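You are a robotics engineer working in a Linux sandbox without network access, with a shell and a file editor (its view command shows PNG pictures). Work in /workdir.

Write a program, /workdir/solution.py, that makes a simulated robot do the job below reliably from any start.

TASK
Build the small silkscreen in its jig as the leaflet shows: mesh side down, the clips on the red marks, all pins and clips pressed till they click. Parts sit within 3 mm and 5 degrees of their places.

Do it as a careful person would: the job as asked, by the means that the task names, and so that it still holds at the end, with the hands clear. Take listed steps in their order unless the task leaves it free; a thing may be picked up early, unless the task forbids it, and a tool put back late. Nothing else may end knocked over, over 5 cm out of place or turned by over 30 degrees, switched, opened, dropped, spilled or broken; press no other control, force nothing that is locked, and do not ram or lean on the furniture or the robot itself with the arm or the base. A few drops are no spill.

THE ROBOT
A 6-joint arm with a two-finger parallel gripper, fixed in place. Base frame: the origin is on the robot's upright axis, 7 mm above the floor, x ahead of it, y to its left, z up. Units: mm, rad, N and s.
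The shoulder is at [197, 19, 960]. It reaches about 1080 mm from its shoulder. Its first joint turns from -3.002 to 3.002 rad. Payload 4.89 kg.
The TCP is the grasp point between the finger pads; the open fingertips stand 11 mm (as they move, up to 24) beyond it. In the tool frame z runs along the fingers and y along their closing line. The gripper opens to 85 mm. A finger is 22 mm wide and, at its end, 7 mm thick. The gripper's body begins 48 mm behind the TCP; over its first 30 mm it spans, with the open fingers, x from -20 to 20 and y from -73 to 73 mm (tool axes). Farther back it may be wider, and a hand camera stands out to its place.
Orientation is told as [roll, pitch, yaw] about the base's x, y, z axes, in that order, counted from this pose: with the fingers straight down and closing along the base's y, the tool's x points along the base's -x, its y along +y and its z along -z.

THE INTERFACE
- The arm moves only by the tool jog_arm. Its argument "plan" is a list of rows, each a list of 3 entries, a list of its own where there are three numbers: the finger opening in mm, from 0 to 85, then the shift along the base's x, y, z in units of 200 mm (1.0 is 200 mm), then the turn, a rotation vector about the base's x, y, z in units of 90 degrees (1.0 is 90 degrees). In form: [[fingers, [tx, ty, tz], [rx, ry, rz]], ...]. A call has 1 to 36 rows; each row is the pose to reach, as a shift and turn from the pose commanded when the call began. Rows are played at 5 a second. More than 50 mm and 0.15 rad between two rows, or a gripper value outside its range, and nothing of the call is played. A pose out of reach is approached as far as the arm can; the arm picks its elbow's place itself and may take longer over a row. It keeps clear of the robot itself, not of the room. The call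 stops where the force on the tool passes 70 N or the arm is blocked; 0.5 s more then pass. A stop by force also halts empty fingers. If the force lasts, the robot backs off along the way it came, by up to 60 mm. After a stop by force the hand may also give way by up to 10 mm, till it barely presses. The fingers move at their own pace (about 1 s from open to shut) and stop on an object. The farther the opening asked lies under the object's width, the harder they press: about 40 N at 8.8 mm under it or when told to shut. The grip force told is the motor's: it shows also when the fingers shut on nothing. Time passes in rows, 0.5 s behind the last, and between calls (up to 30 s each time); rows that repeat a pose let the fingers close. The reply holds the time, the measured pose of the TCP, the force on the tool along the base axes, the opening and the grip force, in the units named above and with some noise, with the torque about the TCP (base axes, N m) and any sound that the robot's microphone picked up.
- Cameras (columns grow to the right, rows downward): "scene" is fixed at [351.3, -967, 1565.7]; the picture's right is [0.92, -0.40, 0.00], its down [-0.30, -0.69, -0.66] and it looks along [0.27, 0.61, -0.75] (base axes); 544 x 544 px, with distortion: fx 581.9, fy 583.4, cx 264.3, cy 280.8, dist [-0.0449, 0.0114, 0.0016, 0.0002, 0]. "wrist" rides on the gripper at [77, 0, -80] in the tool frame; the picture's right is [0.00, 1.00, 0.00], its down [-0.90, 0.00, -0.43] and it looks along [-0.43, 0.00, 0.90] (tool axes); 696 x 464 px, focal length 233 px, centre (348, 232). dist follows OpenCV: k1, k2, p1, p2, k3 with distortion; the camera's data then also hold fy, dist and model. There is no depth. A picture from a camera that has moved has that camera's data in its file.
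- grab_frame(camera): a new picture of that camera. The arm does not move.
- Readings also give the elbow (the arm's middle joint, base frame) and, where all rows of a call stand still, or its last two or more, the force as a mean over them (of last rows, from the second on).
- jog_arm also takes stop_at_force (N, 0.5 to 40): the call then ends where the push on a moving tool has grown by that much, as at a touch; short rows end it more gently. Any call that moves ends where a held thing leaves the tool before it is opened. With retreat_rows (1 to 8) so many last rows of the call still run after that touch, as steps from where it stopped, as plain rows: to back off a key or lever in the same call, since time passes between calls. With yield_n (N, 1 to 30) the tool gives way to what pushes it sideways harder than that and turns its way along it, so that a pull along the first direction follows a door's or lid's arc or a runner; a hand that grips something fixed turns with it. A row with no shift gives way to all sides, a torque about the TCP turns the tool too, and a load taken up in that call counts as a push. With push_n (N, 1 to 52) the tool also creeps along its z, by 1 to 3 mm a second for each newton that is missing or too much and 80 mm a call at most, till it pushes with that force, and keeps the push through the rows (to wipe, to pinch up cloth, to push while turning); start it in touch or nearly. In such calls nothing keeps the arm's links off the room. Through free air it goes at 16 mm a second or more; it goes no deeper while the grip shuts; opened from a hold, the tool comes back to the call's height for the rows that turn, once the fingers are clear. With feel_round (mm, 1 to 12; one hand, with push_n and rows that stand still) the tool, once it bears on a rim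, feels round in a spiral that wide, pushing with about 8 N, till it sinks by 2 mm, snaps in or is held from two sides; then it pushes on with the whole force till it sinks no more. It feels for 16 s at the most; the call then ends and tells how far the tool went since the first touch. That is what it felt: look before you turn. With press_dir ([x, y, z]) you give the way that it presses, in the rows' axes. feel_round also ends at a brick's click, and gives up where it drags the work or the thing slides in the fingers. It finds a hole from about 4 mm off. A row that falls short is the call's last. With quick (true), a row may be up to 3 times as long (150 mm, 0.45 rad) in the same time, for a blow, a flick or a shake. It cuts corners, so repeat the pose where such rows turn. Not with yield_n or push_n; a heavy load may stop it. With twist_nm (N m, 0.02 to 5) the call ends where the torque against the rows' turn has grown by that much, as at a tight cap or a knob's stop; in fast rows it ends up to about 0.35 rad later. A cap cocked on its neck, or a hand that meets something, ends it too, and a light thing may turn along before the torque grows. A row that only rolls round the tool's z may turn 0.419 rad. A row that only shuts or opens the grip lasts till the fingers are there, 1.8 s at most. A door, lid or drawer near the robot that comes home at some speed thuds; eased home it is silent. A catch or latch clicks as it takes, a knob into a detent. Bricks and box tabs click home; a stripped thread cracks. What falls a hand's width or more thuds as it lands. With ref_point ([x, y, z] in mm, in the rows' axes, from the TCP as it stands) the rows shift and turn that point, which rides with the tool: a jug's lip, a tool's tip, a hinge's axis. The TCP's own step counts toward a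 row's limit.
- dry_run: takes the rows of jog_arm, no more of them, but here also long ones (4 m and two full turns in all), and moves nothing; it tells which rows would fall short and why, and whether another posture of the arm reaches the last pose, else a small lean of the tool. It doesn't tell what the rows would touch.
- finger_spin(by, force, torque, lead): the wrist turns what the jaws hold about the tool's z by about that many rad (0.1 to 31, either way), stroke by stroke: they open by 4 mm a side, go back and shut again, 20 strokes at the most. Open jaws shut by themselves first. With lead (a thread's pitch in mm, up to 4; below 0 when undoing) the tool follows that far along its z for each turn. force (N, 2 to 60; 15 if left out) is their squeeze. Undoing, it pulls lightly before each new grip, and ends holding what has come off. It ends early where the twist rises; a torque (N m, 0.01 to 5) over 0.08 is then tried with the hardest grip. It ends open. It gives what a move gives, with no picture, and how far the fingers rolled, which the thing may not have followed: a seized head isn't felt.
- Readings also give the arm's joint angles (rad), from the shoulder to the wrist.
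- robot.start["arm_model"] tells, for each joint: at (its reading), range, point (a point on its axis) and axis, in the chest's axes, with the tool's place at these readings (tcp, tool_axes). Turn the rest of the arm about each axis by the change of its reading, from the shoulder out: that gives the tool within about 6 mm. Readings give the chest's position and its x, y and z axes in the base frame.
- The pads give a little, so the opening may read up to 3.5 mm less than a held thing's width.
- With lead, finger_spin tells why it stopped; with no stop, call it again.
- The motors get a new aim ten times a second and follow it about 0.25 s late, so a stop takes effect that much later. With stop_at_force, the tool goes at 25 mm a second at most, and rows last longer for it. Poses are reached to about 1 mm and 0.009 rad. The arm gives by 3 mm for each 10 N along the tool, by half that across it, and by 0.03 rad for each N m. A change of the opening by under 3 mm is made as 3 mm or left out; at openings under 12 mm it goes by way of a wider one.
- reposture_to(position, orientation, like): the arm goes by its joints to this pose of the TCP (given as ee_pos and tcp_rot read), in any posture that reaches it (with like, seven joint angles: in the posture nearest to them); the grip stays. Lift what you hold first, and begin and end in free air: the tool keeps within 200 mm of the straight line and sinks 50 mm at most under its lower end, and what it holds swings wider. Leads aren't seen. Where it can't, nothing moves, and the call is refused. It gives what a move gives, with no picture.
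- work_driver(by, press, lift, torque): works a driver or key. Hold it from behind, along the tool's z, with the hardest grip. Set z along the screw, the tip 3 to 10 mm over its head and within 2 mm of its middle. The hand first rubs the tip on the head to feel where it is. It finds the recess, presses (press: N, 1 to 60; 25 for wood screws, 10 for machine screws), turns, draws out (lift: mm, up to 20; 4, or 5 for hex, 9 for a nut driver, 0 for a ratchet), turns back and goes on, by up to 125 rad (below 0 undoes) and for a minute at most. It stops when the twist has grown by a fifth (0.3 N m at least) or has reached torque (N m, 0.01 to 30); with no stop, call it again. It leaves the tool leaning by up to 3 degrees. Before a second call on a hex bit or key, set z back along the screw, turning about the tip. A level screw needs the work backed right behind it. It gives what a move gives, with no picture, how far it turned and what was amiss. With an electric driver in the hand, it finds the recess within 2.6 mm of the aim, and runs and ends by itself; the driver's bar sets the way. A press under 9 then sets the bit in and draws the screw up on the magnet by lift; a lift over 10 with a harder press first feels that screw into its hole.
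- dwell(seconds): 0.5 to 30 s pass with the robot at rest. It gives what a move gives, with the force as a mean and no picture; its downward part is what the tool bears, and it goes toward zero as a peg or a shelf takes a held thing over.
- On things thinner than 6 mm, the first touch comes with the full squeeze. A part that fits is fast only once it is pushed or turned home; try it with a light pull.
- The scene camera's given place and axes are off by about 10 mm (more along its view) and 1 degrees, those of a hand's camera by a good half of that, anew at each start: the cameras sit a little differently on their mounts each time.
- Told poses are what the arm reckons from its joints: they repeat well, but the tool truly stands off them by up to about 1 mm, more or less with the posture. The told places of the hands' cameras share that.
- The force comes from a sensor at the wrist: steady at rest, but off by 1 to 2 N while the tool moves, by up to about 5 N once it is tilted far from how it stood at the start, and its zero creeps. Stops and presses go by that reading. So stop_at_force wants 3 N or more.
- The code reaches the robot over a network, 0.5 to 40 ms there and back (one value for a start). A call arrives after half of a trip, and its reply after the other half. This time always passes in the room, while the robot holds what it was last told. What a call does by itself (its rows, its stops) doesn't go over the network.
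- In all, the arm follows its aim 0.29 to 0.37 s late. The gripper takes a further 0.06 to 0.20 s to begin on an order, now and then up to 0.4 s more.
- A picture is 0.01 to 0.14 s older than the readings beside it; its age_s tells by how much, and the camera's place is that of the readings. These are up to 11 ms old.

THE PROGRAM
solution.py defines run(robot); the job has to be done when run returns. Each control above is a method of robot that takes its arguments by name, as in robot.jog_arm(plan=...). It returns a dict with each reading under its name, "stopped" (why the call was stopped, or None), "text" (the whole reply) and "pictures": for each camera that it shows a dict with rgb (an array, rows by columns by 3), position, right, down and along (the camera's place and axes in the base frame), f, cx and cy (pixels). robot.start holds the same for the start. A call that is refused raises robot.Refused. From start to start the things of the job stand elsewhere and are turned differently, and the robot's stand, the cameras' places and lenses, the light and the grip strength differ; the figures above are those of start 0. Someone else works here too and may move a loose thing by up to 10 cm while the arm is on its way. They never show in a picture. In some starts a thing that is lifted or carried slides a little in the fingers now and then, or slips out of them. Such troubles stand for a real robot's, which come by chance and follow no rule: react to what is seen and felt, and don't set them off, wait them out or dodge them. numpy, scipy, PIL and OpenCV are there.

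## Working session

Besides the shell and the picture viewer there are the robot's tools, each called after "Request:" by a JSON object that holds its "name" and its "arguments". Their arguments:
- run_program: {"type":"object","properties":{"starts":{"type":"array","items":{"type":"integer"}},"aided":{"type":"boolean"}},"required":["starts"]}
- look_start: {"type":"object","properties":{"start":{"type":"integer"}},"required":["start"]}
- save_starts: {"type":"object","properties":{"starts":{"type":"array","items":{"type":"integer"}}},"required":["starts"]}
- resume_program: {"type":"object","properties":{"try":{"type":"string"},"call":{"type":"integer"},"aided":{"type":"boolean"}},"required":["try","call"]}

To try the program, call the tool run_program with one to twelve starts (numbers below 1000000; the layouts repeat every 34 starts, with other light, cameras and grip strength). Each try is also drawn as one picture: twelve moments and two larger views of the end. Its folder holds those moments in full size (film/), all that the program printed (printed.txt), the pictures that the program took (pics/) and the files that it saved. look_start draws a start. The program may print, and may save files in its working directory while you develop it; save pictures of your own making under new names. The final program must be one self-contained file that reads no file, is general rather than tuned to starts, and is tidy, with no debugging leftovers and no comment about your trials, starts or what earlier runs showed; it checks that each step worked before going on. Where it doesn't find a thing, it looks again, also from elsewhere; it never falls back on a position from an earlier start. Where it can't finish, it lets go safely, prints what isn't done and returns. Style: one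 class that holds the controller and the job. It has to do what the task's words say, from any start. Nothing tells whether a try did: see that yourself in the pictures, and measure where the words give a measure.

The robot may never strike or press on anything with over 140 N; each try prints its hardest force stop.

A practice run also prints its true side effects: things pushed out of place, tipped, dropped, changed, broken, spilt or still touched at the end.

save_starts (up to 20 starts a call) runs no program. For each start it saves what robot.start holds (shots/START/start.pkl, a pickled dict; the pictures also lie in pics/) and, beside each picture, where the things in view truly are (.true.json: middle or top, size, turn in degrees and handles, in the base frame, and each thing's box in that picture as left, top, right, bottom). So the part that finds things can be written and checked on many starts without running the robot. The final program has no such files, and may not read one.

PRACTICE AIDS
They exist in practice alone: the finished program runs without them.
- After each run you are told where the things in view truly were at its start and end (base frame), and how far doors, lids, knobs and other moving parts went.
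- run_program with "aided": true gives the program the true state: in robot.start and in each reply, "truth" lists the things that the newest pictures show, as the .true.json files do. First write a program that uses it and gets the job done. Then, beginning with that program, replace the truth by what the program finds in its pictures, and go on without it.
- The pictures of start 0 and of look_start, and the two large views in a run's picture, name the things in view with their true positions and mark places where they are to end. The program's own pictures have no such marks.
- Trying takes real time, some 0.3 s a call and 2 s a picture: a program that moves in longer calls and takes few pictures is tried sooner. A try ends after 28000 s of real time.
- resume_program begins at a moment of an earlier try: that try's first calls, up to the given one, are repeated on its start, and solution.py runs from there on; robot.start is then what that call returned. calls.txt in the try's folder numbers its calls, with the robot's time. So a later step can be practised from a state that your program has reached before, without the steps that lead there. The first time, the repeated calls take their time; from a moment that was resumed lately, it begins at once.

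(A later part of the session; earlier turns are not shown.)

```bash
cd /workdir && cat src/n_job.py src/o_job.py
```

```text
    # ---- Planning ----

    def strain(self, tool, width, obstacles, spares=(16, 10, 6)):
        """The cost of having the hand at a pose round something of that width, and the opening that fits there."""
        lean = 1 + tool[2, 2]
        arm = lean < 0.55 and posture(tool)
        in_reach = arm and arm.feasible and posture(shifted(tool, HOVER * Z)).feasible
        if not in_reach or gaps(arm_boxes(tool), obstacles).min() < 10:
            return np.inf, width
        best = (np.inf, width)
        for spare in spares:
            boxes = moved(tool, np.concatenate([hand_boxes(width)[:2], hand_boxes(width + spare)]))
            free = gaps(boxes, obstacles) - np.repeat([0, 1, 5], [4, 10, 3])
            if free.min() > 0.6 - 0.3 * self.setbacks:
                near = min(free[4:].min(), gaps(boxes[:4], obstacles[:-1]).min())
                best = min(best, ((16 - spare) / 12 + max(0.0, 4 - near) ** 2 / 6, width + spare))
                if near > 3:
                    break
        awkward = lean + 12 * lean ** 2 + max(0.0, abs(arm.roll) - 2.4) + max(0.0, arm.stretch - 780) / 30
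        return best[0] + awkward, best[1]

    def plan(self, item, options, goals):
        """The cheapest of some grasps of a part with which it can be let go at one of the goals."""
        obstacles, best = self.obstacles(item), SimpleNamespace(cost=np.inf)
        for grasp in options:
            cost, grasp.opening = self.strain(item.pose @ grasp.tool, grasp.width, obstacles)
            grasp.cost += cost + self.chance.uniform(0, min(self.setbacks + max(item.fetched - 1, 0), 4) / 2)
        for grasp, goal in itertools.product(sorted(options, key=lambda grasp: grasp.cost), goals):
            if grasp.cost + goal.cost < best.cost - 0.05:
                cost, release = self.strain(goal.pose @ grasp.tool, grasp.width, obstacles)
                if grasp.cost + goal.cost + cost < best.cost:
                    best = SimpleNamespace(cost=grasp.cost + goal.cost + cost, grasp=grasp, goal=goal, release=release)
        return best

    def place_of(self, kind, slot):
        """Where a part belongs, going by the parts that it has to fit."""
        place = self.jig.pose @ PLACES[kind][slot]
        bars = [bar for bar in self.built if bar.kind.endswith("bar")]
        if kind == "pin":
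            holes = [apply(bar.pose, (x, 0, BAR_HEIGHT)) for bar in bars if bar.kind == "short bar" for x in (-69, 69)]
            return shifted(place, (min(holes, key=lambda hole: norm(hole - place[:3, 3])) - place[:3, 3]) * (1, 1, 0))
        if kind.endswith("bar"):
            return shifted(place, 0.45 * unit(place[:3, 3] - self.jig.pose[:3, 3]))
        return self.frame() @ PLACES[kind][slot]

    def frame(self):
        """The jig's frame, shifted and turned to where the four bars lie in it."""
        bars = [bar for bar in self.built if bar.kind.endswith("bar")]
        offsets = [apply(inverse(self.jig.pose), bar.pose[:3, 3]) - PLACES[bar.kind][bar.slot][:3, 3] for bar in bars]
        turns = np.array([heading(bar.pose) - heading(self.jig.pose @ PLACES[bar.kind][bar.slot]) for bar in bars])
        return self.at_jig(*np.mean(offsets, axis=0)[:2], 0.0, np.mean(wrap(2 * turns) / 2))

    def slot_under(self, item):
        """The free place into which a bar or the panel has fallen, if any."""
        highest = 4.0 if item.kind == "panel" else 1.5
        for slot in [] if item.kind in SMALL else self.vacancies(item.kind):
            offs = [difference(item.pose, twin) for twin in twins(item.kind, self.place_of(item.kind, slot))]
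            if any(norm(off[:2]) < 2.5 and off[2] < highest and norm(off[3:]) < 0.07 for off in offs):
                return slot
        return None

    def goals(self, kind):
        """The poses in which a part can be let go at a free place, or a little over it."""
        return [SimpleNamespace(pose=shifted(twin, (LET_GO[kind] + lift) * Z), slot=slot, lift=lift, cost=lift / 2)
                for lift in (0, 3) for slot in self.vacancies(kind) for twin in twins(kind, self.place_of(kind, slot))]

    def clearings(self, item):
        """Costs and frames of free spots, on the bench or the jig's board, where a part would be easy to take."""
        pin, obstacles = item.kind == "pin", self.obstacles(item)
        half = np.maximum(abs(SHAPES[item.kind].edges[:, 0, :2]).max(axis=0), 18)
        footprint = [box((-half[0], half[0]), (-half[1], half[1]), (0, 2))]
        spots = apply(self.jig.pose, [(x, y, -BOARD) for x in range(-280, 281, 15) for y in range(-195, 61, 15)])
        turns = (0, 0.6, -0.6, 1.2, -1.2) if item.kind in SMALL else np.arange(-6, 6) * np.pi / 12
        frames = [pose(spot, Z * (np.arctan2(-spot[1], -spot[0]) + turn)) for spot in spots for turn in turns]
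        frames = np.array(frames + [self.jig.pose])
        prints, spots = np.concatenate([moved(frame, footprint) for frame in frames]), frames[:, :3, 3]
        on_board = gaps(prints[-1:], obstacles[1:-1], 50.0) - 200 * (item.kind in SMALL)
        free = np.r_[gaps(prints[:-1], obstacles[:-1], 50.0), on_board]
        x, y, _ = np.moveaxis(apply(inverse(self.jig.pose), corners_of(prints)), 2, 0)
        brink = np.maximum(-215 - y.min(axis=1), abs(x).max(axis=1) - 320)
        worth = free - abs(np.linalg.norm(spots[:, :2], axis=1) - 650) / 15 + np.minimum(y.mean(axis=1) + 150, 0) / 3
        tried = np.linalg.norm(spots - item.pose[:3, 3], axis=1) < 60 * (item.fetched > 1)
        worth[(free < 3) | (brink > 0) | tried] = -np.inf
        reach_in, found = [tool_pose((16, 0, 27), yaw, 0.84 * Y * pin) for yaw in (0, np.pi)], []
        while len(found) < 20 and worth.max() > -np.inf:
            apart = np.linalg.norm(spots - spots[worth.argmax()], axis=1)
            for index in np.flatnonzero((apart < 1) & (worth > -np.inf)):
                costs = [min(self.strain(frames[index] @ pose(turn=Z * roll) @ tool, 16.0, obstacles)[0] + extra
                             for extra, tool in enumerate(reach_in)) for roll in (-0.35, 0, 0.35)]
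                astray = 1 + frames[index, :2, 0] @ unit(spots[index, :2])
                found.append((astray / 2 - worth[index] / 20 + np.minimum(costs, 8).mean(), frames[index]))
            worth[apart < 70] = -np.inf
        found.sort(key=lambda entry: entry[0])
        return [(cost - found[0][0], frame) for cost, frame in found[:8]]

    def stages(self, item):
        """Poses in a clearing in which to let a part go: the right way up, tipping toward that, or as it lies."""
        pin, upright = item.kind == "pin", item.pose[2, 2]
        rests = list(RESTS[item.kind])
        if pin:
            rests += [resting(item.kind, tilt * Y) for tilt in PIN_TILTS[1:]]
        elif item.kind.endswith("bar"):
            rests += [resting(item.kind, s * (0.6 + side) * X) for s in SIGNS for side in (0, np.pi / 2)]
        rests = [twin for rest in rests for twin in twins(item.kind, rest)
                 if twin[2, 2] > max(upright - 0.5, -0.6) and (not pin or abs(twin[2, 1]) < 0.01 or upright < -0.9)]
        if not item.fetched:
            height = item.pose[2, 3] - points_of(item)[:, 2].min()
            rests.append(pose(height * Z, rot(-Z * heading(item.pose, 2 * pin)) @ item.pose[:3, :3]))
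        extras = [12 * int(1.3 - pin - rest[2, 2]) + pin * max(0.0, 0.7 - 3 * rest[2, 2]) for rest in rests]
        return [SimpleNamespace(pose=shifted(frame, lift * Z) @ rest, slot=None, lift=lift, cost=cost + lift / 3 + more)
                for cost, frame in self.clearings(item) for lift in (1, 4, 7) for rest, more in zip(rests, extras)]

    def best_stroke(self, item):
        """The stroke that best brings a part toward free room, if there is one."""
        others, obstacles, middle, best = self.obstacles(item), self.obstacles(), middle_of(item), (np.inf, None)
        walls = others[corners_of(others)[..., 2].max(axis=1) > points_of(item)[:, 2].min() + 2.5]
        for push in (rot(Z * angle) @ X for angle in np.arange(16) * np.pi / 8):
            free = [gaps(moved(pose(way * push), bulk([item])), walls).min() for way in (15, 30, 45)]
            end = middle + 45 * push
            x, y, _ = apply(inverse(self.jig.pose), end)
            outcome = abs(norm(end[:2]) - 650) / 15 - free[-1] / 8 + max(0.0, -170 - y, abs(x) - 270) / 5
            for stroke in strokes(item, push) if min(free) > 0 else []:
                cost = outcome + stroke.cost + self.chance.uniform(0, 0.5)
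                for way, around in ((0, others if stroke.drags else obstacles), (stroke.way, others)):
                    if cost < best[0]:
                        cost += self.strain(shifted(stroke.start, way), 0.0, around, (0,))[0]
                if cost < best[0]:
                    best = (cost, stroke)
        return best[1]

    def detour(self, item):
        """The best way for a part to a clearing."""
        stages = self.stages(item)
        way = self.plan(item, grasps(item), stages)
        if way.cost > 2.5:
            way = min(way, self.plan(item, rough_grasps(item), stages), key=lambda option: option.cost)
        way.cost += 5.0
        return way

    def choose(self, item):
        """The best way for a part: straight to a place, or to a spot where it can be taken better."""
        way = self.plan(item, grasps(item), self.goals(item.kind))
        return way if way.cost < 6.0 + 3 * item.fetched else min(way, self.detour(item), key=lambda option: option.cost)

    # ---- Taking and placing ----

    def close_ups(self, item):
        """Two pictures of a part from opposite sides, or from wherever it can be seen."""
        pin, views = item.kind == "pin", []
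        middle, side = apply(item.pose, (0, 0, 0 if pin else 10)), heading(item.pose, 2 * pin) + np.pi / 2
        side += np.pi * (abs(wrap(side - lean_and_yaw(self.aim)[1])) > np.pi / 2)
        distance, slant = (140, 0.42) if item.kind in SMALL else (190, 0.14)
        self.opening = 85.0
        for extra, turn in itertools.product((0, 60), (0, 1, 0.75, 0.25, -0.75, -0.25, 0.5, -0.5)):
            if len(views) < 2:
                views += filter(None, [self.look_at(middle, distance + extra, [side + np.pi * turn], slant=slant)])
        if not views:
            self.doubted.append(item.pose[:3, 3])
            raise RuntimeError(f"a {item.kind} can't be seen")
        return views

    def inspect(self, item):
        """Measures a loose part from close by, and looks round for it if it isn't there."""
        for _ in range(3):
            spot, views = item.pose[:3, 3], self.close_ups(item)
            self.forget(item)
            settle(item, views, bulk(self.things()), self.board, 6)
            log("inspect", item.kind, [v.n for v in views], "merit %.2f" % item.merit, "tilt %.1f" % np.degrees(np.arccos(item.pose[2, 2])), apply(inverse(self.jig.pose), item.pose[:3, 3]), true(self, item))
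            if item.merit < SURE[item.kind] + 0.1:
                x, y, _ = apply(inverse(self.jig.pose), spot)
                others = self.guesses(item.kind, plan_area(views, (x, y), (140, 140)), True)
                best = max([item] + others, key=lambda other: other.merit - norm(other.pose[:3, 3] - spot) / 1500)
                settle(best, views, bulk(self.things()), self.board, 3)
                item.pose, item.merit, item.askew = best.pose, best.merit, best.askew
                log("  round", "merit %.2f" % item.merit, "tilt %.1f" % np.degrees(np.arccos(item.pose[2, 2])), apply(inverse(self.jig.pose), item.pose[:3, 3]), true(self, item))
            if item.merit < max(LIKELY[item.kind], SURE[item.kind] * 0.9 ** (self.setbacks + 1)):
                break
            self.loose.append(item)
            if norm(item.pose[:3, 3] - spot) < 15:
                if item.kind == "pin":
                    tilt = np.arccos(item.pose[2, 2])
                    tilt = next((usual for usual in PIN_TILTS[:2] if abs(tilt - usual) < 0.14), tilt)
                    item.pose = unrolled(item.pose, tilt)
                if item.askew:
                    item.pose = unsunk(item, self.obstacles(item))
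                return
        self.doubted.append(spot)
        raise RuntimeError(f"a {item.kind} isn't where it was")

    def take(self, item, grasp):
        """Picks a part up after a last look at it."""
        self.travel(backed(item.pose @ grasp.tool, HOVER), grasp.opening)
        view, blockers = self.snap(), bulk(self.things(item))
        before = item.pose  # DEV
        fit(item, [view], (1.0, 1.0, 0.2, 0.003, 0.003, 0.02), (3, 2, 1.5), blockers)
        log("  hover", view.n, difference(item.pose, before)[:3], "support %.2f" % support(item, [view], blockers))
        if support(item, [view], blockers) < 0.8 * LIKELY[item.kind]:
            raise RuntimeError(f"a {item.kind} was moved")
        tool = item.pose @ grasp.tool
        self.go(backed(tool, 22))
        self.go(tool, step=6.0, stop_at_force=6)
        short = self.tool[2, 3] - tool[2, 3]
        if short > 2.0:
            raise RuntimeError(f"the fingers met something beside a {item.kind}")
        grip, nominal = inverse(self.tool) @ item.pose, inverse(grasp.tool)
        self.set_fingers(0.0)
        log("  shut", "short %.1f" % short, self.width, self.reply["gripper_force"])
        if self.width < 3.0 or (grasp.exact and abs(self.width - grasp.width) > 2.5):
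            self.set_fingers(grasp.opening)
            raise RuntimeError(f"the fingers missed a {item.kind}")
        self.grip = nudged(nominal, difference(grip, nominal) * (1, 0, 1, 0, 1, 0))
        self.held, item.grasp, item.source = item, grasp, self.aim
        self.forget(item)
        self.go(shifted(self.aim, 26 * Z))
        self.check_hold()

    def holding(self):
        return self.held is not None and self.width > 3.0

    def check_hold(self):
        if not self.holding():
            raise RuntimeError(f"a {self.held.kind} slipped out")
        if self.held.grasp.exact and abs(self.width - self.held.grasp.width) > 2.5:
            raise RuntimeError(f"a {self.held.kind} has turned in the fingers")

    def follow_slide(self):
        """Looks whether the held part has slid in the fingers.

        A small part's slide shows only across the line of sight, and its turn only if it is a pin's and large.
        """
        view, kind, tries = self.snap(), self.held.kind, []
        held, line = self.tool @ self.grip, self.tool[:3, 1]
        across = unit(np.cross(line, held[:3, 3] - view.camera[:3, 3]))
        spread = (2.0, 0.3, 0.1 if kind in SMALL else 2.0, 0.01, 0.04 if kind == "clip" else 0.1, 0.01)
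        for slide, turn in [(0, 0), (4, 0), (8, 0)] + [(2, s * 0.2) for s in SIGNS if kind != "clip"]:
            other = thing(kind, nudged(held, np.r_[-slide * Z, turn * line]))
            fit(other, [view], spread, (7, 5, 4, 3, 2, 1.5, 1.5), axes=np.c_[across, line, np.cross(across, line)])
            slid = difference(other.pose, held)
            tries.append((support(other, [view]) + 0.08 - 0.015 * norm(slid[:3]), slid))
        sure, slid = max(tries, key=lambda entry: entry[0])
        shift, turn = slid[:3], slid[3:] @ line
        if kind in SMALL:
            way = -Z if abs(across[2]) > 0.6 else across
            shift, turn = way * (shift @ across) / (way @ across), turn * (kind == "pin" and abs(turn) > 0.24)
        shift = shift - line * (shift @ line)
        self.held.pose = held  # DEV
        log("  in hand", view.n, shift, "%.2f" % turn, "sure %.2f" % sure, "w %.1f" % self.width, true(self, self.held))
        if sure > SURE[kind] and shift[2] < 1 and (norm(shift) > 1.6 or abs(turn) > 0.02):
            self.grip = inverse(self.tool) @ nudged(held, np.r_[shift, turn * line])
            log("  SLID")

    def let_go(self, opening):
        """Opens the fingers, rising as much as the lower one would sink, and draws back."""
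        self.held, self.opening = None, opening
        self.play([shifted(self.aim, int((opening - self.width) / 2 * abs(self.aim[2, 1])) * Z)] * 3)
        self.go(backed(self.aim, HOVER))

    def rake(self, item):
        """Pushes or drags a part that can't be taken to where there is more room."""
        stroke = self.best_stroke(item)
        if not stroke:
            raise RuntimeError(f"a {item.kind} can't be reached")
        self.travel(shifted(stroke.start, HOVER * Z), 0.0)
        self.set_fingers(0.0)
        touched = not self.go(shifted(stroke.start, -4 * stroke.drags * Z), step=3.0, stop_at_force=4)
        log("  touch", touched, difference(self.tool, stroke.start)[:3], self.force)
        if touched == stroke.drags:
            self.go(shifted(self.aim, -1.5 * stroke.drags * Z))
            self.go(shifted(self.aim, stroke.way), step=3.0, stop_at_force=20 if stroke.drags else 6)
        log("  RAKE", stroke.drags, difference(self.tool, stroke.start)[:3], self.force, self.reply["stopped"])
        gone = (self.tool[:3, 3] - stroke.start[:3, 3]) * (1, 1, 0)
        item.pose = shifted(item.pose, (0.3 if stroke.drags else 0.8) * gone)
        self.go(shifted(self.aim, HOVER * Z - 0.1 * stroke.way))

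    def lower(self, goal, offset):
        """Lowers the held part gently to its goal, a pin giving way to its hole; tells how far short it stopped."""
        tool = shifted(goal.pose, offset - goal.lift * Z) @ inverse(self.grip)
        self.go(shifted(tool, 15 * Z))
        if self.held.kind == "pin" and goal.slot is not None:
            self.go(shifted(tool, 8 * Z), step=2.0, stop_at_force=6)
            for force in (8, 14, 20):
                if 1.5 < self.tool[2, 3] - tool[2, 3] < (10.0 if force == 8 else ENTERED["pin"]):
                    deeper = shifted(self.aim, (tool[2, 3] - 1 - self.aim[2, 3]) * Z)
                    self.go(deeper, step=1.0, stop_at_force=force, yield_n=1.5)
                    log("    yield", force, difference(self.tool, tool)[:3], bool(self.reply["stopped"]))
        else:
            self.go(shifted(tool, -Z), step=3.0, stop_at_force=4 if goal.slot is None else 8)
        return self.tool[2, 3] - tool[2, 3]

    def put(self, way):
        """Brings the held part to its goal, trying close beside where it doesn't enter, and lets go."""
        item, goal = self.held, way.goal
        self.travel(shifted(goal.pose, 24 * Z) @ inverse(self.grip))
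        self.check_hold()
        if item.grasp.exact:
            self.follow_slide()
        along = unit((goal.pose @ inverse(self.grip))[:3, 1 if item.kind == "clip" else 0] * (1, 1, 0))
        step = 2.2 if item.kind == "pin" else 1.1
        for ahead, aside in SEEKING:
            short = self.lower(goal, step * (ahead * along + aside * np.cross(Z, along)))
            log("  put", (ahead, aside), "short %.1f" % short, self.force, heard(self))
            self.check_hold()
            if short < ENTERED[item.kind] or goal.slot is None:
                item.pose = self.tool @ self.grip
                return self.let_go(way.release)
            self.go(shifted(self.aim, 8 * Z))
        raise RuntimeError(f"a {item.kind} didn't go in")

    def fingertips_on(self, point):
        """A tool pose with the shut fingertips on a point, leaning outward only as far as the reach asks for."""
        obstacles, now = self.obstacles(), lean_and_yaw(self.aim)[1]
        tools = [tool_pose(point, heading(self.jig.pose) + turn) for turn in np.arange(4) * np.pi / 2]
        tools += [tool_pose(point, np.arctan2(point[1], point[0] - 60), lean * outward(point)) @ pose(-8 * X)
                  for lean in (0.1, 0.2, 0.3)]
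        tools = [tool @ pose((PAD_GIVE - fingertip(0)) * Z) for tool in tools]
        return min(tools, key=lambda tool: self.strain(shifted(tool, 6 * Z), 0.0, obstacles)[0]
                   + abs(lean_and_yaw(tool)[1] - now) / 4 + 20 * norm(tool[:2, 2]))

    def press(self, point, force, draw=0.0):
        """Presses on a point, harder step by step and shifting it only by draw, till it clicks or bears the force.

        Tells how high over the point the fingertips first touched something.
        """
        tool = self.fingertips_on(point)
        self.travel(shifted(tool, 22 * Z), 0.0)
        self.set_fingers(0.0)
        idle, clicks = self.force, self.clicks
        self.go(shifted(tool, -4 * Z), step=4.0, stop_at_force=4)
        height = self.tool[2, 3] - tool[2, 3]
        for _ in range(14):
            load, off = self.force - idle, apply(self.tool - tool, fingertip(0) * Z) - draw
            if self.clicks > clicks or load[2] > force or off[2] < -3:
                break
            push = -np.clip(min(force - load[2], 9 + load[2]) / 3, 2, 6) * (Z + SAG * unit(point * (1, 1, 0)))
            self.go(shifted(self.aim, push + (0.1 * load - 0.7 * off) * (1, 1, 0)), step=2.0)
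        log("  press", "%.0f N" % (self.force - idle)[2], "touch %.1f" % height, "end", difference(self.tool, tool)[:3], (self.force - idle)[:2], "lean %.1f" % norm(tool[:2, 2]), "snap" * (self.clicks > clicks))
        self.go(shifted(tool, 22 * Z), step=15.0)
        return height

    def seated(self, item):
        """Measures a bar or the panel in the jig; true if it lies flat in its place."""
        place = min(twins(item.kind, self.jig.pose @ PLACES[item.kind][item.slot]),
                    key=lambda twin: norm(rotvec(twin @ inverse(item.pose))))
        views, blockers, half = self.close_ups(item), bulk(self.things(item)), SHAPES[item.kind].boxes[0, 4]
        corners = [(s * half[0], t * half[1] * (item.kind == "panel"), 10) for s, t in CORNERS]
        tries = [thing(item.kind, shifted(place, lift * Z)) for lift in (0, 5, 10)]
        for other in tries:
            fit(other, views, (2, 2, 4, 0.06, 0.06, 0.03), (7, 5, 4, 3, 2, 1.5), blockers)
            other.merit = support(other, views, blockers)
        best = max(tries, key=lambda other: other.merit)
        off = apply(best.pose, corners) - apply(place, corners)
        log("  sits", [v.n for v in views], apply(inverse(self.jig.pose), best.pose[:3, 3]), off[:, 2], "support %.2f" % best.merit)
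        highest = np.array(corners)[off[:, 2] > off[:, 2].max() - 2].mean(axis=0)
        flat = best.merit > 0.4 and abs(off[:, 2]).max() < 2.0 and abs(off[:, :2]).max() < 3.0
        item.pose = nudged(place, difference(best.pose, place) * (1, 1, 0, 0, 0, 1)) if flat else best.pose
        item.high = apply(best.pose, highest * (0.85, 0.92, 2))
        return flat

    def click(self, item, clicks):
        """Presses a pin or a clip till it has clicked, or a pin is felt to be home already."""
        if item.kind == "pin":
            for force in (55, 60):
                if self.clicks == clicks and abs(self.press(apply(item.pose, HEAD_HEIGHT * Z), force)) < 1.5:
                    return True
        else:
            inward = -np.sign(PLACES["clip"][item.slot][1, 3]) * self.jig.pose[:3, 1]
            for offset, draw, force in ((3, 0.9, 50), (10, 2.0, 55), (-4, -0.3, 60)):
                if self.clicks == clicks:
                    self.press(apply(item.pose, CLIP_HEIGHT * Z) + offset * inward, force, draw * inward)
        return self.clicks > clicks

    def secure(self, item, clicks):
        """Makes sure of a part that has been put in its place: by its click, or by a look and a nudge."""
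        self.built.append(item)
        done = False
        try:
            done = self.click(item, clicks) if item.kind in SMALL else self.seated(item)
            if not done and item.kind not in SMALL:
                self.press(item.high, 10)
                done = self.seated(item)
        finally:
            if not done:
                self.built.pop()
        if not done:
            raise RuntimeError(f"a {item.kind} doesn't sit in its place")
        self.setbacks = 0
        if item.kind == "pin" and not self.vacancies("pin"):
            for bar in self.built[:4]:
                self.seated(bar)

    def add(self, kind):
        """Brings one part of a kind to its place, or at least to a spot from where it can get there."""
        items, clicks = [item for item in self.loose if item.kind == kind], self.clicks
        if not items:
            raise RuntimeError(f"a {kind} wasn't found")
        for item in sorted(items, key=lambda item: (item.slot is None, -item.merit)):
            if item.slot is None:
                self.inspect(item)
                item.slot = self.slot_under(item)
            if item.slot is not None:
                self.forget(item)
                item.pose = self.place_of(kind, item.slot)
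                return self.secure(item, clicks)
            way = self.choose(item)
            if way.cost < np.inf:
                break
        else:
            self.setbacks += 1
            return self.rake(item)
        log("  way cost %.1f slot" % way.cost, way.goal.slot, "lean %.0f/%.0f" % tuple(np.degrees(np.arccos(-0.99999 * (p @ way.grasp.tool)[2, 2])) for p in (item.pose, way.goal.pose)), "cam", "low" if way.grasp.tool[2, 0] > 0 else "high", "%.0f %.0f" % (way.grasp.opening, way.release), "" if way.grasp.exact else "ROUGH")
        self.take(item, way.grasp)
        self.put(way)
        item.slot, item.askew = way.goal.slot, False
        if item.slot is None:
            item.pose = shifted(way.goal.pose, -way.goal.lift * Z)
            item.merit, item.fetched = 1.0, item.fetched + 1
            return self.loose.append(item)
        if kind in SMALL:
            item.pose = self.place_of(kind, item.slot)
        return self.secure(item, clicks)

    # ---- The job ----

    def back_off(self):
        """Lifts the hand clear, and lays back what it still holds."""
        self.go(shifted(self.aim, 30 * Z), stop_at_force=20)
        if self.holding():
            self.travel(shifted(self.held.source, 30 * Z))
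            self.go(self.held.source, step=4.0, stop_at_force=5)
            self.let_go(self.held.grasp.opening)
        self.held = None

    def stand_clear(self):
        """Sets down what the hand may still hold, and leaves the hand open well over the bench."""
        if self.holding():
            self.go(shifted(self.aim, (self.bench() - self.aim[2, 3]) * Z), step=5.0, stop_at_force=4)
            self.let_go(self.width + 10)
        self.opening = 85.0
        self.go(shifted(self.aim, 100 * Z - 30 * unit(self.aim[:3, 3] * (1, 1, 0))), stop_at_force=20)

    def undone(self):
        """The kinds of the parts that aren't built in yet, in the leaflet's order."""
        return [kind for kind in PLACES for _ in self.vacancies(kind)]

    def build(self):
        """Adds part after part; after a setback it backs off and looks again."""
        trouble = None
        for _ in range(MOST_STEPS):
            if not self.undone() or self.setbacks > MOST_SETBACKS:
                break
            try:
                if trouble:
                    self.back_off()
                if self.board is None:
                    self.first_look()
                elif trouble:
                    self.look_again()
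                trouble = None
                self.add(self.undone()[0])
            except (RuntimeError, self.robot.Refused) as error:
                log("TROUBLE", error, self.reply["stopped"], heard(self), self.jig and apply(inverse(self.jig.pose), self.tool[:3, 3]))
                trouble, self.setbacks = error, self.setbacks + 1
        self.stand_clear()
        log("GAVE UP" if self.undone() else "DONE")
        if self.undone():
            print(f"Not done: {', '.join(self.undone())} still to be fitted ({trouble or 'no progress'}).")
        else:
            print("The silkscreen is built.")


def run(robot):
    Builder(robot).build()
```

```bash
cd /workdir && cat src/a_head.py src/b_shapes.py src/c_arm.py
```

```text
"""Builds the small silkscreen in its jig: long bars, short bars, pins, mesh panel, clips.

Units are mm, rad and N. Poses are 4 x 4 matrices in the robot's base frame. The jig's frame
has its origin in the middle of the board's top, x along the long bars and y away from the robot.
Parts are found and measured by fitting their edges to the hand camera's pictures.
"""
import itertools
from types import SimpleNamespace

import cv2
import numpy as np
from scipy.optimize import linprog
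from scipy.spatial.transform import Rotation

X, Y, Z = np.eye(3)
SIGNS = (1, -1)
CORNERS = list(itertools.product(SIGNS, SIGNS))
DOWN = np.diag([-1.0, 1.0, -1.0])
NO_BOXES = np.zeros((0, 5, 3))

BENCH_GUESS = 738.0  # only where the search for the jig begins; its height is then seen and felt
BOARD, RACK_HEIGHT, BAR_HEIGHT, CLIP_HEIGHT, HEAD_HEIGHT = 9.0, 16.0, 20.0, 14.7, 11.0
RACK_AT = (-10.0, -165.0)  # the fixed pin rack, in the jig's frame
PAD_GIVE = 0.3
SAG = 0.1  # how far a pressing hand slips toward the robot for each mm that the arm gives
FULL_STRETCH = 806.0
HOVER = 40.0
MOST_STEPS, MOST_SETBACKS = 50, 7
# Spots in the jig's frame from above which the bench is looked over.
SURVEY = [(-100, 40), (-300, 40), (-200, -95), (-300, -210), (-100, -210), (0, -95),
          (100, -210), (290, -210), (200, -95), (290, 40), (100, 40)]

SMALL = ("pin", "clip")
# How high over its place a part is let go, and how much higher it may stop and still have entered.
LET_GO = {"long bar": 0.0, "short bar": 0.0, "pin": 7.0, "panel": 10.0, "clip": 1.0}
ENTERED = {"long bar": 7.0, "short bar": 7.0, "pin": 8.5, "panel": 4.0, "clip": 5.0}
# Where a part is tried, in steps ahead and aside, until it enters.
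SEEKING = [(0, 0), (1, 0), (-1, 0), (0, 1), (0, -1), (2, 0), (-2, 0), *CORNERS, (0, 2), (0, -2), (3, 0)]

# The ratings from which a part counts as found, and as worth a closer look.
SURE = {"long bar": 0.55, "short bar": 0.55, "pin": 0.35, "panel": 0.5, "clip": 0.5}
LIKELY = {"long bar": 0.35, "short bar": 0.35, "pin": 0.15, "panel": 0.3, "clip": 0.25}
# Heights over the bench at which a part may come to lie.
LEVELS = (0.0, 5.0, 9.0, 15.0, 20.0, 29.0)


# ---- Poses and boxes ----

def rot(vector):
    return cv2.Rodrigues(np.asarray(vector, float))[0]


def rotvec(matrix):
    return Rotation.from_matrix(matrix[:3, :3]).as_rotvec()


def pose(position=(0, 0, 0), turn=(0, 0, 0)):
    """A pose from a position and a rotation vector or matrix."""
    out = np.eye(4)
    out[:3, :3] = turn if np.ndim(turn) == 2 else rot(turn)
    out[:3, 3] = position
    return out


def inverse(frame):
    return pose(-frame[:3, :3].T @ frame[:3, 3], frame[:3, :3].T)


def apply(frame, points):
    return np.asarray(points, float) @ frame[:3, :3].T + frame[:3, 3]


def shifted(frame, shift):
    return pose(frame[:3, 3] + shift, frame[:3, :3])


def nudged(frame, twist):
    """The pose shifted by twist[:3] and turned about its own origin by twist[3:]."""
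    return pose(frame[:3, 3] + twist[:3], rot(twist[3:]) @ frame[:3, :3])


def difference(frame, reference):
    """The twist that nudges reference into frame."""
    return np.r_[frame[:3, 3] - reference[:3, 3], rotvec(frame @ inverse(reference))]


def heading(frame, axis=0):
    return np.arctan2(frame[1, axis], frame[0, axis])


def wrap(angle):
    return (angle + np.pi) % (2 * np.pi) - np.pi


def unit(vectors):
    return vectors / np.maximum(np.linalg.norm(vectors, axis=-1, keepdims=True), 1e-9)


def norm(vector):
    return float(np.linalg.norm(vector))


def box(x, y, z):
    """A box from three ranges. Its rows are the three axes, the middle and the half sizes."""
    low, high = np.array([x, y, z], float).T
    return np.vstack([np.eye(3), (low + high) / 2, abs(high - low) / 2])


def beam(start, end, across, half):
    along = unit(end - start)
    return np.array([along, across, np.cross(along, across), (start + end) / 2,
                     [norm(end - start) / 2, half, half]])


def moved(frame, boxes):
    out = np.array(boxes, float)
    out[:, :4] = out[:, :4] @ frame[:3, :3].T
    out[:, 3] += frame[:3, 3]
    return out


def corners_of(boxes, margin=0.0):
    signs = np.array(list(itertools.product(SIGNS, repeat=3)))
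    return boxes[:, None, 3] + (signs * (boxes[:, None, 4] + margin)) @ boxes[:, :3]


def gaps(boxes, others, far=30.0):
    """For each box its distance from the nearest of the others; below 0 where they overlap."""
    offset = others[None, :, 3] - boxes[:, None, 3]
    outside = np.maximum(abs(np.einsum("ijk,jak->ija", offset, others[:, :3])) - others[:, 4], 0)
    rough = np.linalg.norm(outside, axis=2) - np.linalg.norm(boxes[:, 4], axis=1)[:, None]
    i, j = np.nonzero(rough < far)
    out = np.full(len(boxes), far)
    if len(i):
        a, b = boxes[i], others[j]
        mixed = unit(np.cross(a[:, :3, None], b[:, None, :3] + 1e-7)).reshape(-1, 9, 3)
        axes = np.concatenate([a[:, :3], b[:, :3], mixed], axis=1)
        span = sum(abs(axes @ c[:, :3].transpose(0, 2, 1)) @ c[:, 4, :, None] for c in (a, b))
        np.minimum.at(out, i, (abs(axes @ offset[i, j, :, None]) - span).max(axis=(1, 2)))
    return out


def first_hit(eye, points, boxes, slack=0.4):
    """At what share of the way from the eye to each point the line of sight first meets a box."""
    if len(boxes) == 0 or len(points) == 0:
        return np.full(len(points), np.inf)
    start = np.einsum("bak,bk->ba", boxes[:, :3], eye - boxes[:, 3])
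    way = ((points - eye) @ boxes[:, :3].reshape(-1, 3).T).reshape(len(points), -1, 3) + 1e-9
    middle, half = -start / way, (boxes[:, 4] - slack) / abs(way)
    enter, leave = (middle - half).max(axis=2), (middle + half).min(axis=2)
    return np.where((enter < leave) & (enter > 0), enter, np.inf).min(axis=1)


# ---- Shapes: boxes for their bulk, and edge samples of (point, tangent, face normal) ----

def segment(start, end, normal):
    start, end = np.array(start, float), np.array(end, float)
    length, along = norm(end - start), unit(end - start)
    count = int(np.clip(length / 3.5, 1, 18))
    steps = np.linspace(2.0, length - 2.0, count) if count > 1 else [length / 2]
    return [(start + step * along, along, normal) for step in steps]


def face(corners, normal):
    return sum((segment(a, b, normal) for a, b in zip(corners, corners[1:] + corners[:1])), [])


def rectangle(half_x, half_y, z, normal=Z):
    return face([(half_x, half_y, z), (-half_x, half_y, z), (-half_x, -half_y, z), (half_x, -half_y, z)], normal)


def ring(x, y, z, radius, normal=Z):
    spokes = [rot(Z * angle) @ X for angle in np.arange(12) * np.pi / 6]
    return [((x, y, z) + radius * spoke, np.cross(Z, spoke), normal) for spoke in spokes]


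def prism(right_side, half):
    """The edges of a profile in x and z, given by its right side from below, drawn out along y."""
    profile = right_side + [(-x, z) for x, z in right_side[::-1]]
    edges = sum((face([(x, s * half, z) for x, z in profile], s * Y) for s in SIGNS), [])
    for (a, b), (c, d) in zip(profile, profile[1:] + profile[:1]):
        edges += face([(a, half, b), (c, half, d), (c, -half, d), (a, -half, b)], unit(np.array([d - b, 0.0, a - c])))
    return edges


def shape(boxes, edges):
    return SimpleNamespace(boxes=np.array(boxes), edges=np.array(edges, float))


def jig_shape():
    boxes, edges = [box((-122, 122), (-97, 97), (-BOARD, 0))], rectangle(122, 97, 0)
    for s, t in CORNERS:
        boxes += [box((s * 75.2, s * 117.8), (t * 80.9, t * 92.9), (0, 9)),
                  box((s * 105.8, s * 117.8), (t * 50.4, t * 92.9), (0, 9))]
        edges += ring(s * 55, t * 89, 0.3, 3.7)
        edges += segment((s * 75.2, t * 80.9, 0), (s * 105.8, t * 80.9, 0), -t * Y)
        edges += segment((s * 105.8, t * 50.4, 0), (s * 105.8, t * 80.9, 0), -s * X)
        edges += segment((s * 75.2, t * 80.9, 0), (s * 75.2, t * 92.9, 0), -s * X)
        edges += segment((s * 105.8, t * 50.4, 0), (s * 117.8, t * 50.4, 0), -t * Y)
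    return shape(boxes, edges)


def rack_shape():
    holes = sum((ring(x, 0, RACK_HEIGHT, 4.1) for x in (-66, -22, 22, 66)), [])
    return shape([box((-90, 90), (-16, 16), (0, RACK_HEIGHT))], rectangle(90, 16, RACK_HEIGHT) + holes)


def bar_shape(length, shoulder, lap):
    """A bar with half laps at both ends; lap is the range of heights that they keep."""
    low, high = (length, shoulder) if lap[0] == 0 else (shoulder, length)
    edges = prism([(low, 0), (low, 10), (high, 10), (high, BAR_HEIGHT)], 11)
    for s in SIGNS:
        edges += ring(s * (length - 11), 0, lap[0], 4.1, -Z) + ring(s * (length - 11), 0, lap[1], 4.1)
    boxes = [box((-shoulder, shoulder), (-11, 11), (0, BAR_HEIGHT)), box((-length, length), (-11, 11), lap)]
    return shape(boxes, edges)


def panel_shape():
    boxes = [box((-82.2, 82.2), (-57.2, 57.2), (0, 1.5))]
    edges = rectangle(82.2, 57.2, 0, -Z) + rectangle(82.2, 57.2, BAR_HEIGHT) + rectangle(76.1, 51.1, BAR_HEIGHT)
    for s in SIGNS:
        boxes += [box((-82.2, 82.2), (s * 51.1, s * 57.2), (0, BAR_HEIGHT)),
                  box((s * 76.1, s * 82.2), (-57.2, 57.2), (0, BAR_HEIGHT))]
    for (s, t), x in itertools.product(CORNERS, (28, 52)):
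        edges += segment((s * x, t * 51.1, BAR_HEIGHT), (s * x, t * 57.2, BAR_HEIGHT), Z) * 2
    return shape(boxes, edges)


def clip_shape():
    boxes = [box((-18.1, 18.1), (-12, 12), (12.2, CLIP_HEIGHT))]
    boxes += [box((s * 14.9, s * 18.1), (-12, 12), (0, CLIP_HEIGHT)) for s in SIGNS]
    return shape(boxes, prism([(14.9, 12.2), (14.9, 0), (18.1, 0), (18.1, CLIP_HEIGHT)], 12))


def pin_shape():
    rings = [(z, 8) for z in (11, 8, 5.5, 3, 0)] + [(11, 4)] + [(z, 4) for z in (-3, -6, -9, -12, -15)] + [(-18, 2.3)]
    return shape([box((-7.5, 7.5), (-7.5, 7.5), (0, HEAD_HEIGHT)), box((-3.5, 3.5), (-3.5, 3.5), (-18, 0))],
                 sum((ring(0, 0, z, radius) for z, radius in rings), []))


def pin_outline(eye):
    """A pin's outline seen from the eye, both in the pin's frame, whose origin is under the head."""
    toward = unit(eye * (1, 1, 0) + 1e-6)
    side, slope = np.cross(Z, toward), eye[2] / (norm(eye[:2]) + 1e-6)
    covered = 6.9 * abs(slope) + (slope > 0)
    edges = []
    for s in SIGNS:
        edges += [(s * 8 * side + z * Z, Z) for z in (1.5, 3.5, 5.5, 7.5, 9.5)]
        edges += [(s * 4 * side - z * Z, Z) for z in np.arange(2.0, 15.0, 2.0) if z > covered or slope < 0]
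        edges += [(s * 3.15 * side - 16.5 * Z, unit(s * 1.7 * side + 3 * Z))] if slope < 2 else []
    far = -toward if slope > 0 else toward
    arcs = [(HEAD_HEIGHT, 8, far, np.linspace(-1.25, 1.25, 9)), (0, 8, -far, np.linspace(-1.25, 1.25, 9))]
    for z, radius, middle, angles in arcs + ([(-18, 2.3, -far, (-0.7, 0, 0.7))] if slope < 2 else []):
        for angle in angles:
            spoke = np.cos(angle) * middle + np.sin(angle) * side
            if z != 0 or slope > 0 or abs(angle) > 0.55:
                edges.append((radius * spoke + z * Z, (-spoke[1], spoke[0], 0)))
    return np.array([(point, tangent, unit(eye)) for point, tangent in edges])


SHAPES = {"jig": jig_shape(), "rack": rack_shape(), "long bar": bar_shape(105, 82.6, (0, 10)),
          "short bar": bar_shape(80, 57.6, (10, 20)), "panel": panel_shape(), "clip": clip_shape(), "pin": pin_shape()}

# The parts' places in the jig's frame, in the leaflet's order.
PLACES = {"long bar": [pose((0, s * 69, 0)) for s in SIGNS],
          "short bar": [pose((s * 94, 0, 0), Z * np.pi / 2) for s in SIGNS],
          "pin": [pose((s * 94, t * 69, BAR_HEIGHT)) for s, t in CORNERS],
          "panel": [pose()],
          "clip": [pose((s * 40, t * 65.6, 22.5 - CLIP_HEIGHT), Z * np.pi / 2) for s, t in CORNERS]}


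def thing(kind, place):
    """A thing at a pose. slot: its place in the jig; askew: it may not lie flat; fetched: times laid elsewhere."""
    return SimpleNamespace(kind=kind, pose=place, slot=None, askew=False, fetched=0)


def points_of(item):
    return apply(item.pose, SHAPES[item.kind].edges[:, 0])


def middle_of(item):
    return points_of(item).mean(axis=0)


def bulk(things):
    return np.concatenate([NO_BOXES] + [moved(item.pose, SHAPES[item.kind].boxes) for item in things])


def leaflet_box(foot, half=212):
    """A leaflet that leans back from the x axis of foot, with its stand behind it."""
    return moved(foot @ pose(turn=-0.44 * X), [box((-half, half), (0, 110), (0, 300))])[0]


# ---- The hand and the arm ----

def fingertip(opening):
    """How far the fingertips stand beyond the TCP."""
    return np.sqrt(57.5 ** 2 - (opening / 2 - 5.7) ** 2) - 33


def hand_boxes(opening):
    """The hand in the tool's frame; the first two boxes are the finger pads."""
    tip, y = fingertip(opening), opening / 2
    boxes = [box((-11, 11), (s * y, s * (y + 7.5)), (tip - 38, tip)) for s in SIGNS]
    for s in SIGNS:
        boxes += [box((-9, 9), (s * y, s * (y + 11)), (tip - 38, tip - 9)),
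                  box((-9, 9), (s * y, s * (y + 19)), (tip - 45, tip - 18)),
                  box((-14, 14), (s * (y + 2), s * (y + 32)), (tip - 58, tip - 33)),
                  box((-20, 20), (s * (y * 0.5 + 5), s * (y * 0.65 + 46)), (-92, tip - 55)),
                  box((-20, 20), (s * (y * 0.5 + 5), s * (y * 0.3 + 61)), (-92, tip - 68))]
    return np.array(boxes + [box((-38, 38), (-40, 40), (-300, -72)), box((38, 100), (-22, 22), (-112, -70)),
                             box((-70, -38), (-20, 20), (-128, -82))])


def posture(tool):
    """The arm's posture for a tool pose, with the elbow and the wrist up."""
    axis = tool[:3, 2]
    wrist = tool[:3, 3] - 242 * axis - (60, 0, 960)
    swing = np.arctan2(wrist[1], wrist[0]) - np.arcsin(134 / max(norm(wrist[:2]), 135))
    ahead, left = np.array([[np.cos(swing), np.sin(swing), 0], [-np.sin(swing), np.cos(swing), 0]])
    out = unit(np.cross(axis, left))
    end = wrist - 100 * out
    stretch = np.hypot(end @ ahead, end[2])
    roll = np.arctan2(out @ tool[:3, 1], -out @ tool[:3, 0])
    return SimpleNamespace(swing=swing, roll=roll, stretch=stretch, ahead=ahead, left=left, out=out, end=end,
                           feasible=280 < stretch < FULL_STRETCH and abs(roll) < 2.95 and abs(swing) < 2.9)


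def arm_boxes(tool):
    """The wrist joints and the forearm in the base frame."""
    arm = posture(tool)
    spread = np.arccos(np.clip((425 ** 2 + arm.stretch ** 2 - 392 ** 2) / (2 * 425 * arm.stretch), -1, 1))
    rise = np.arctan2(arm.end[2], arm.end @ arm.ahead) + spread
    end = arm.end + (60, 0, 960)
    elbow = 425 * (np.cos(rise) * arm.ahead + np.sin(rise) * Z) + (60, 0, 960)
    return np.array([beam(end - 55 * arm.out, end + 100 * arm.out, arm.left, 38),
                     beam(end - 185 * arm.left, end, arm.out, 42),
                     beam(end - 134 * arm.left, elbow, arm.left, 42)])


def lean_and_yaw(tool):
    """A tool's lean from straight down as a rotation vector, and its yaw within the wrist's range."""
    axis = np.cross(-Z, tool[:3, 2])
    lean = unit(axis) * np.arctan2(norm(axis), -tool[2, 2])
    arm = posture(tool)
    middle = arm.swing - arm.roll
    return lean, middle + wrap(heading(rot(-lean) @ tool[:3, :3] @ DOWN) - middle)


def tool_pose(position, yaw, lean=(0, 0, 0)):
    """A tool pose; with no lean the fingers point down and the camera lies opposite to yaw."""
    return pose(position, rot(lean) @ rot(Z * yaw) @ DOWN)


def outward(point):
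    """The rotation vector that leans a tool's fingers away from the robot by 1 rad."""
    return np.cross(unit((point - 60 * X) * (1, 1, 0)), Z)


def backed(tool, distance):
    """The tool drawn upward along the faces of its pads."""
    return shifted(tool, distance * unit(Z - tool[2, 1] * tool[:3, 1]))


def between(start, goal, step=47.0, turn=0.14):
    """Poses in even steps from start to goal, turning the way that the wrist's range allows."""
    (lean, yaw), (last_lean, last_yaw) = lean_and_yaw(start), lean_and_yaw(goal)
    shift, tilt, spin = goal[:3, 3] - start[:3, 3], last_lean - lean, last_yaw - yaw
    count = int(max(norm(shift) / step, np.hypot(norm(tilt) + 0.6 * abs(spin) * min(norm(tilt), 0.5), spin) / turn)) + 1
    shares = np.arange(1, count + 1) / count
    return [tool_pose(start[:3, 3] + shift * share, yaw + spin * share, lean + tilt * share) for share in shares]
```

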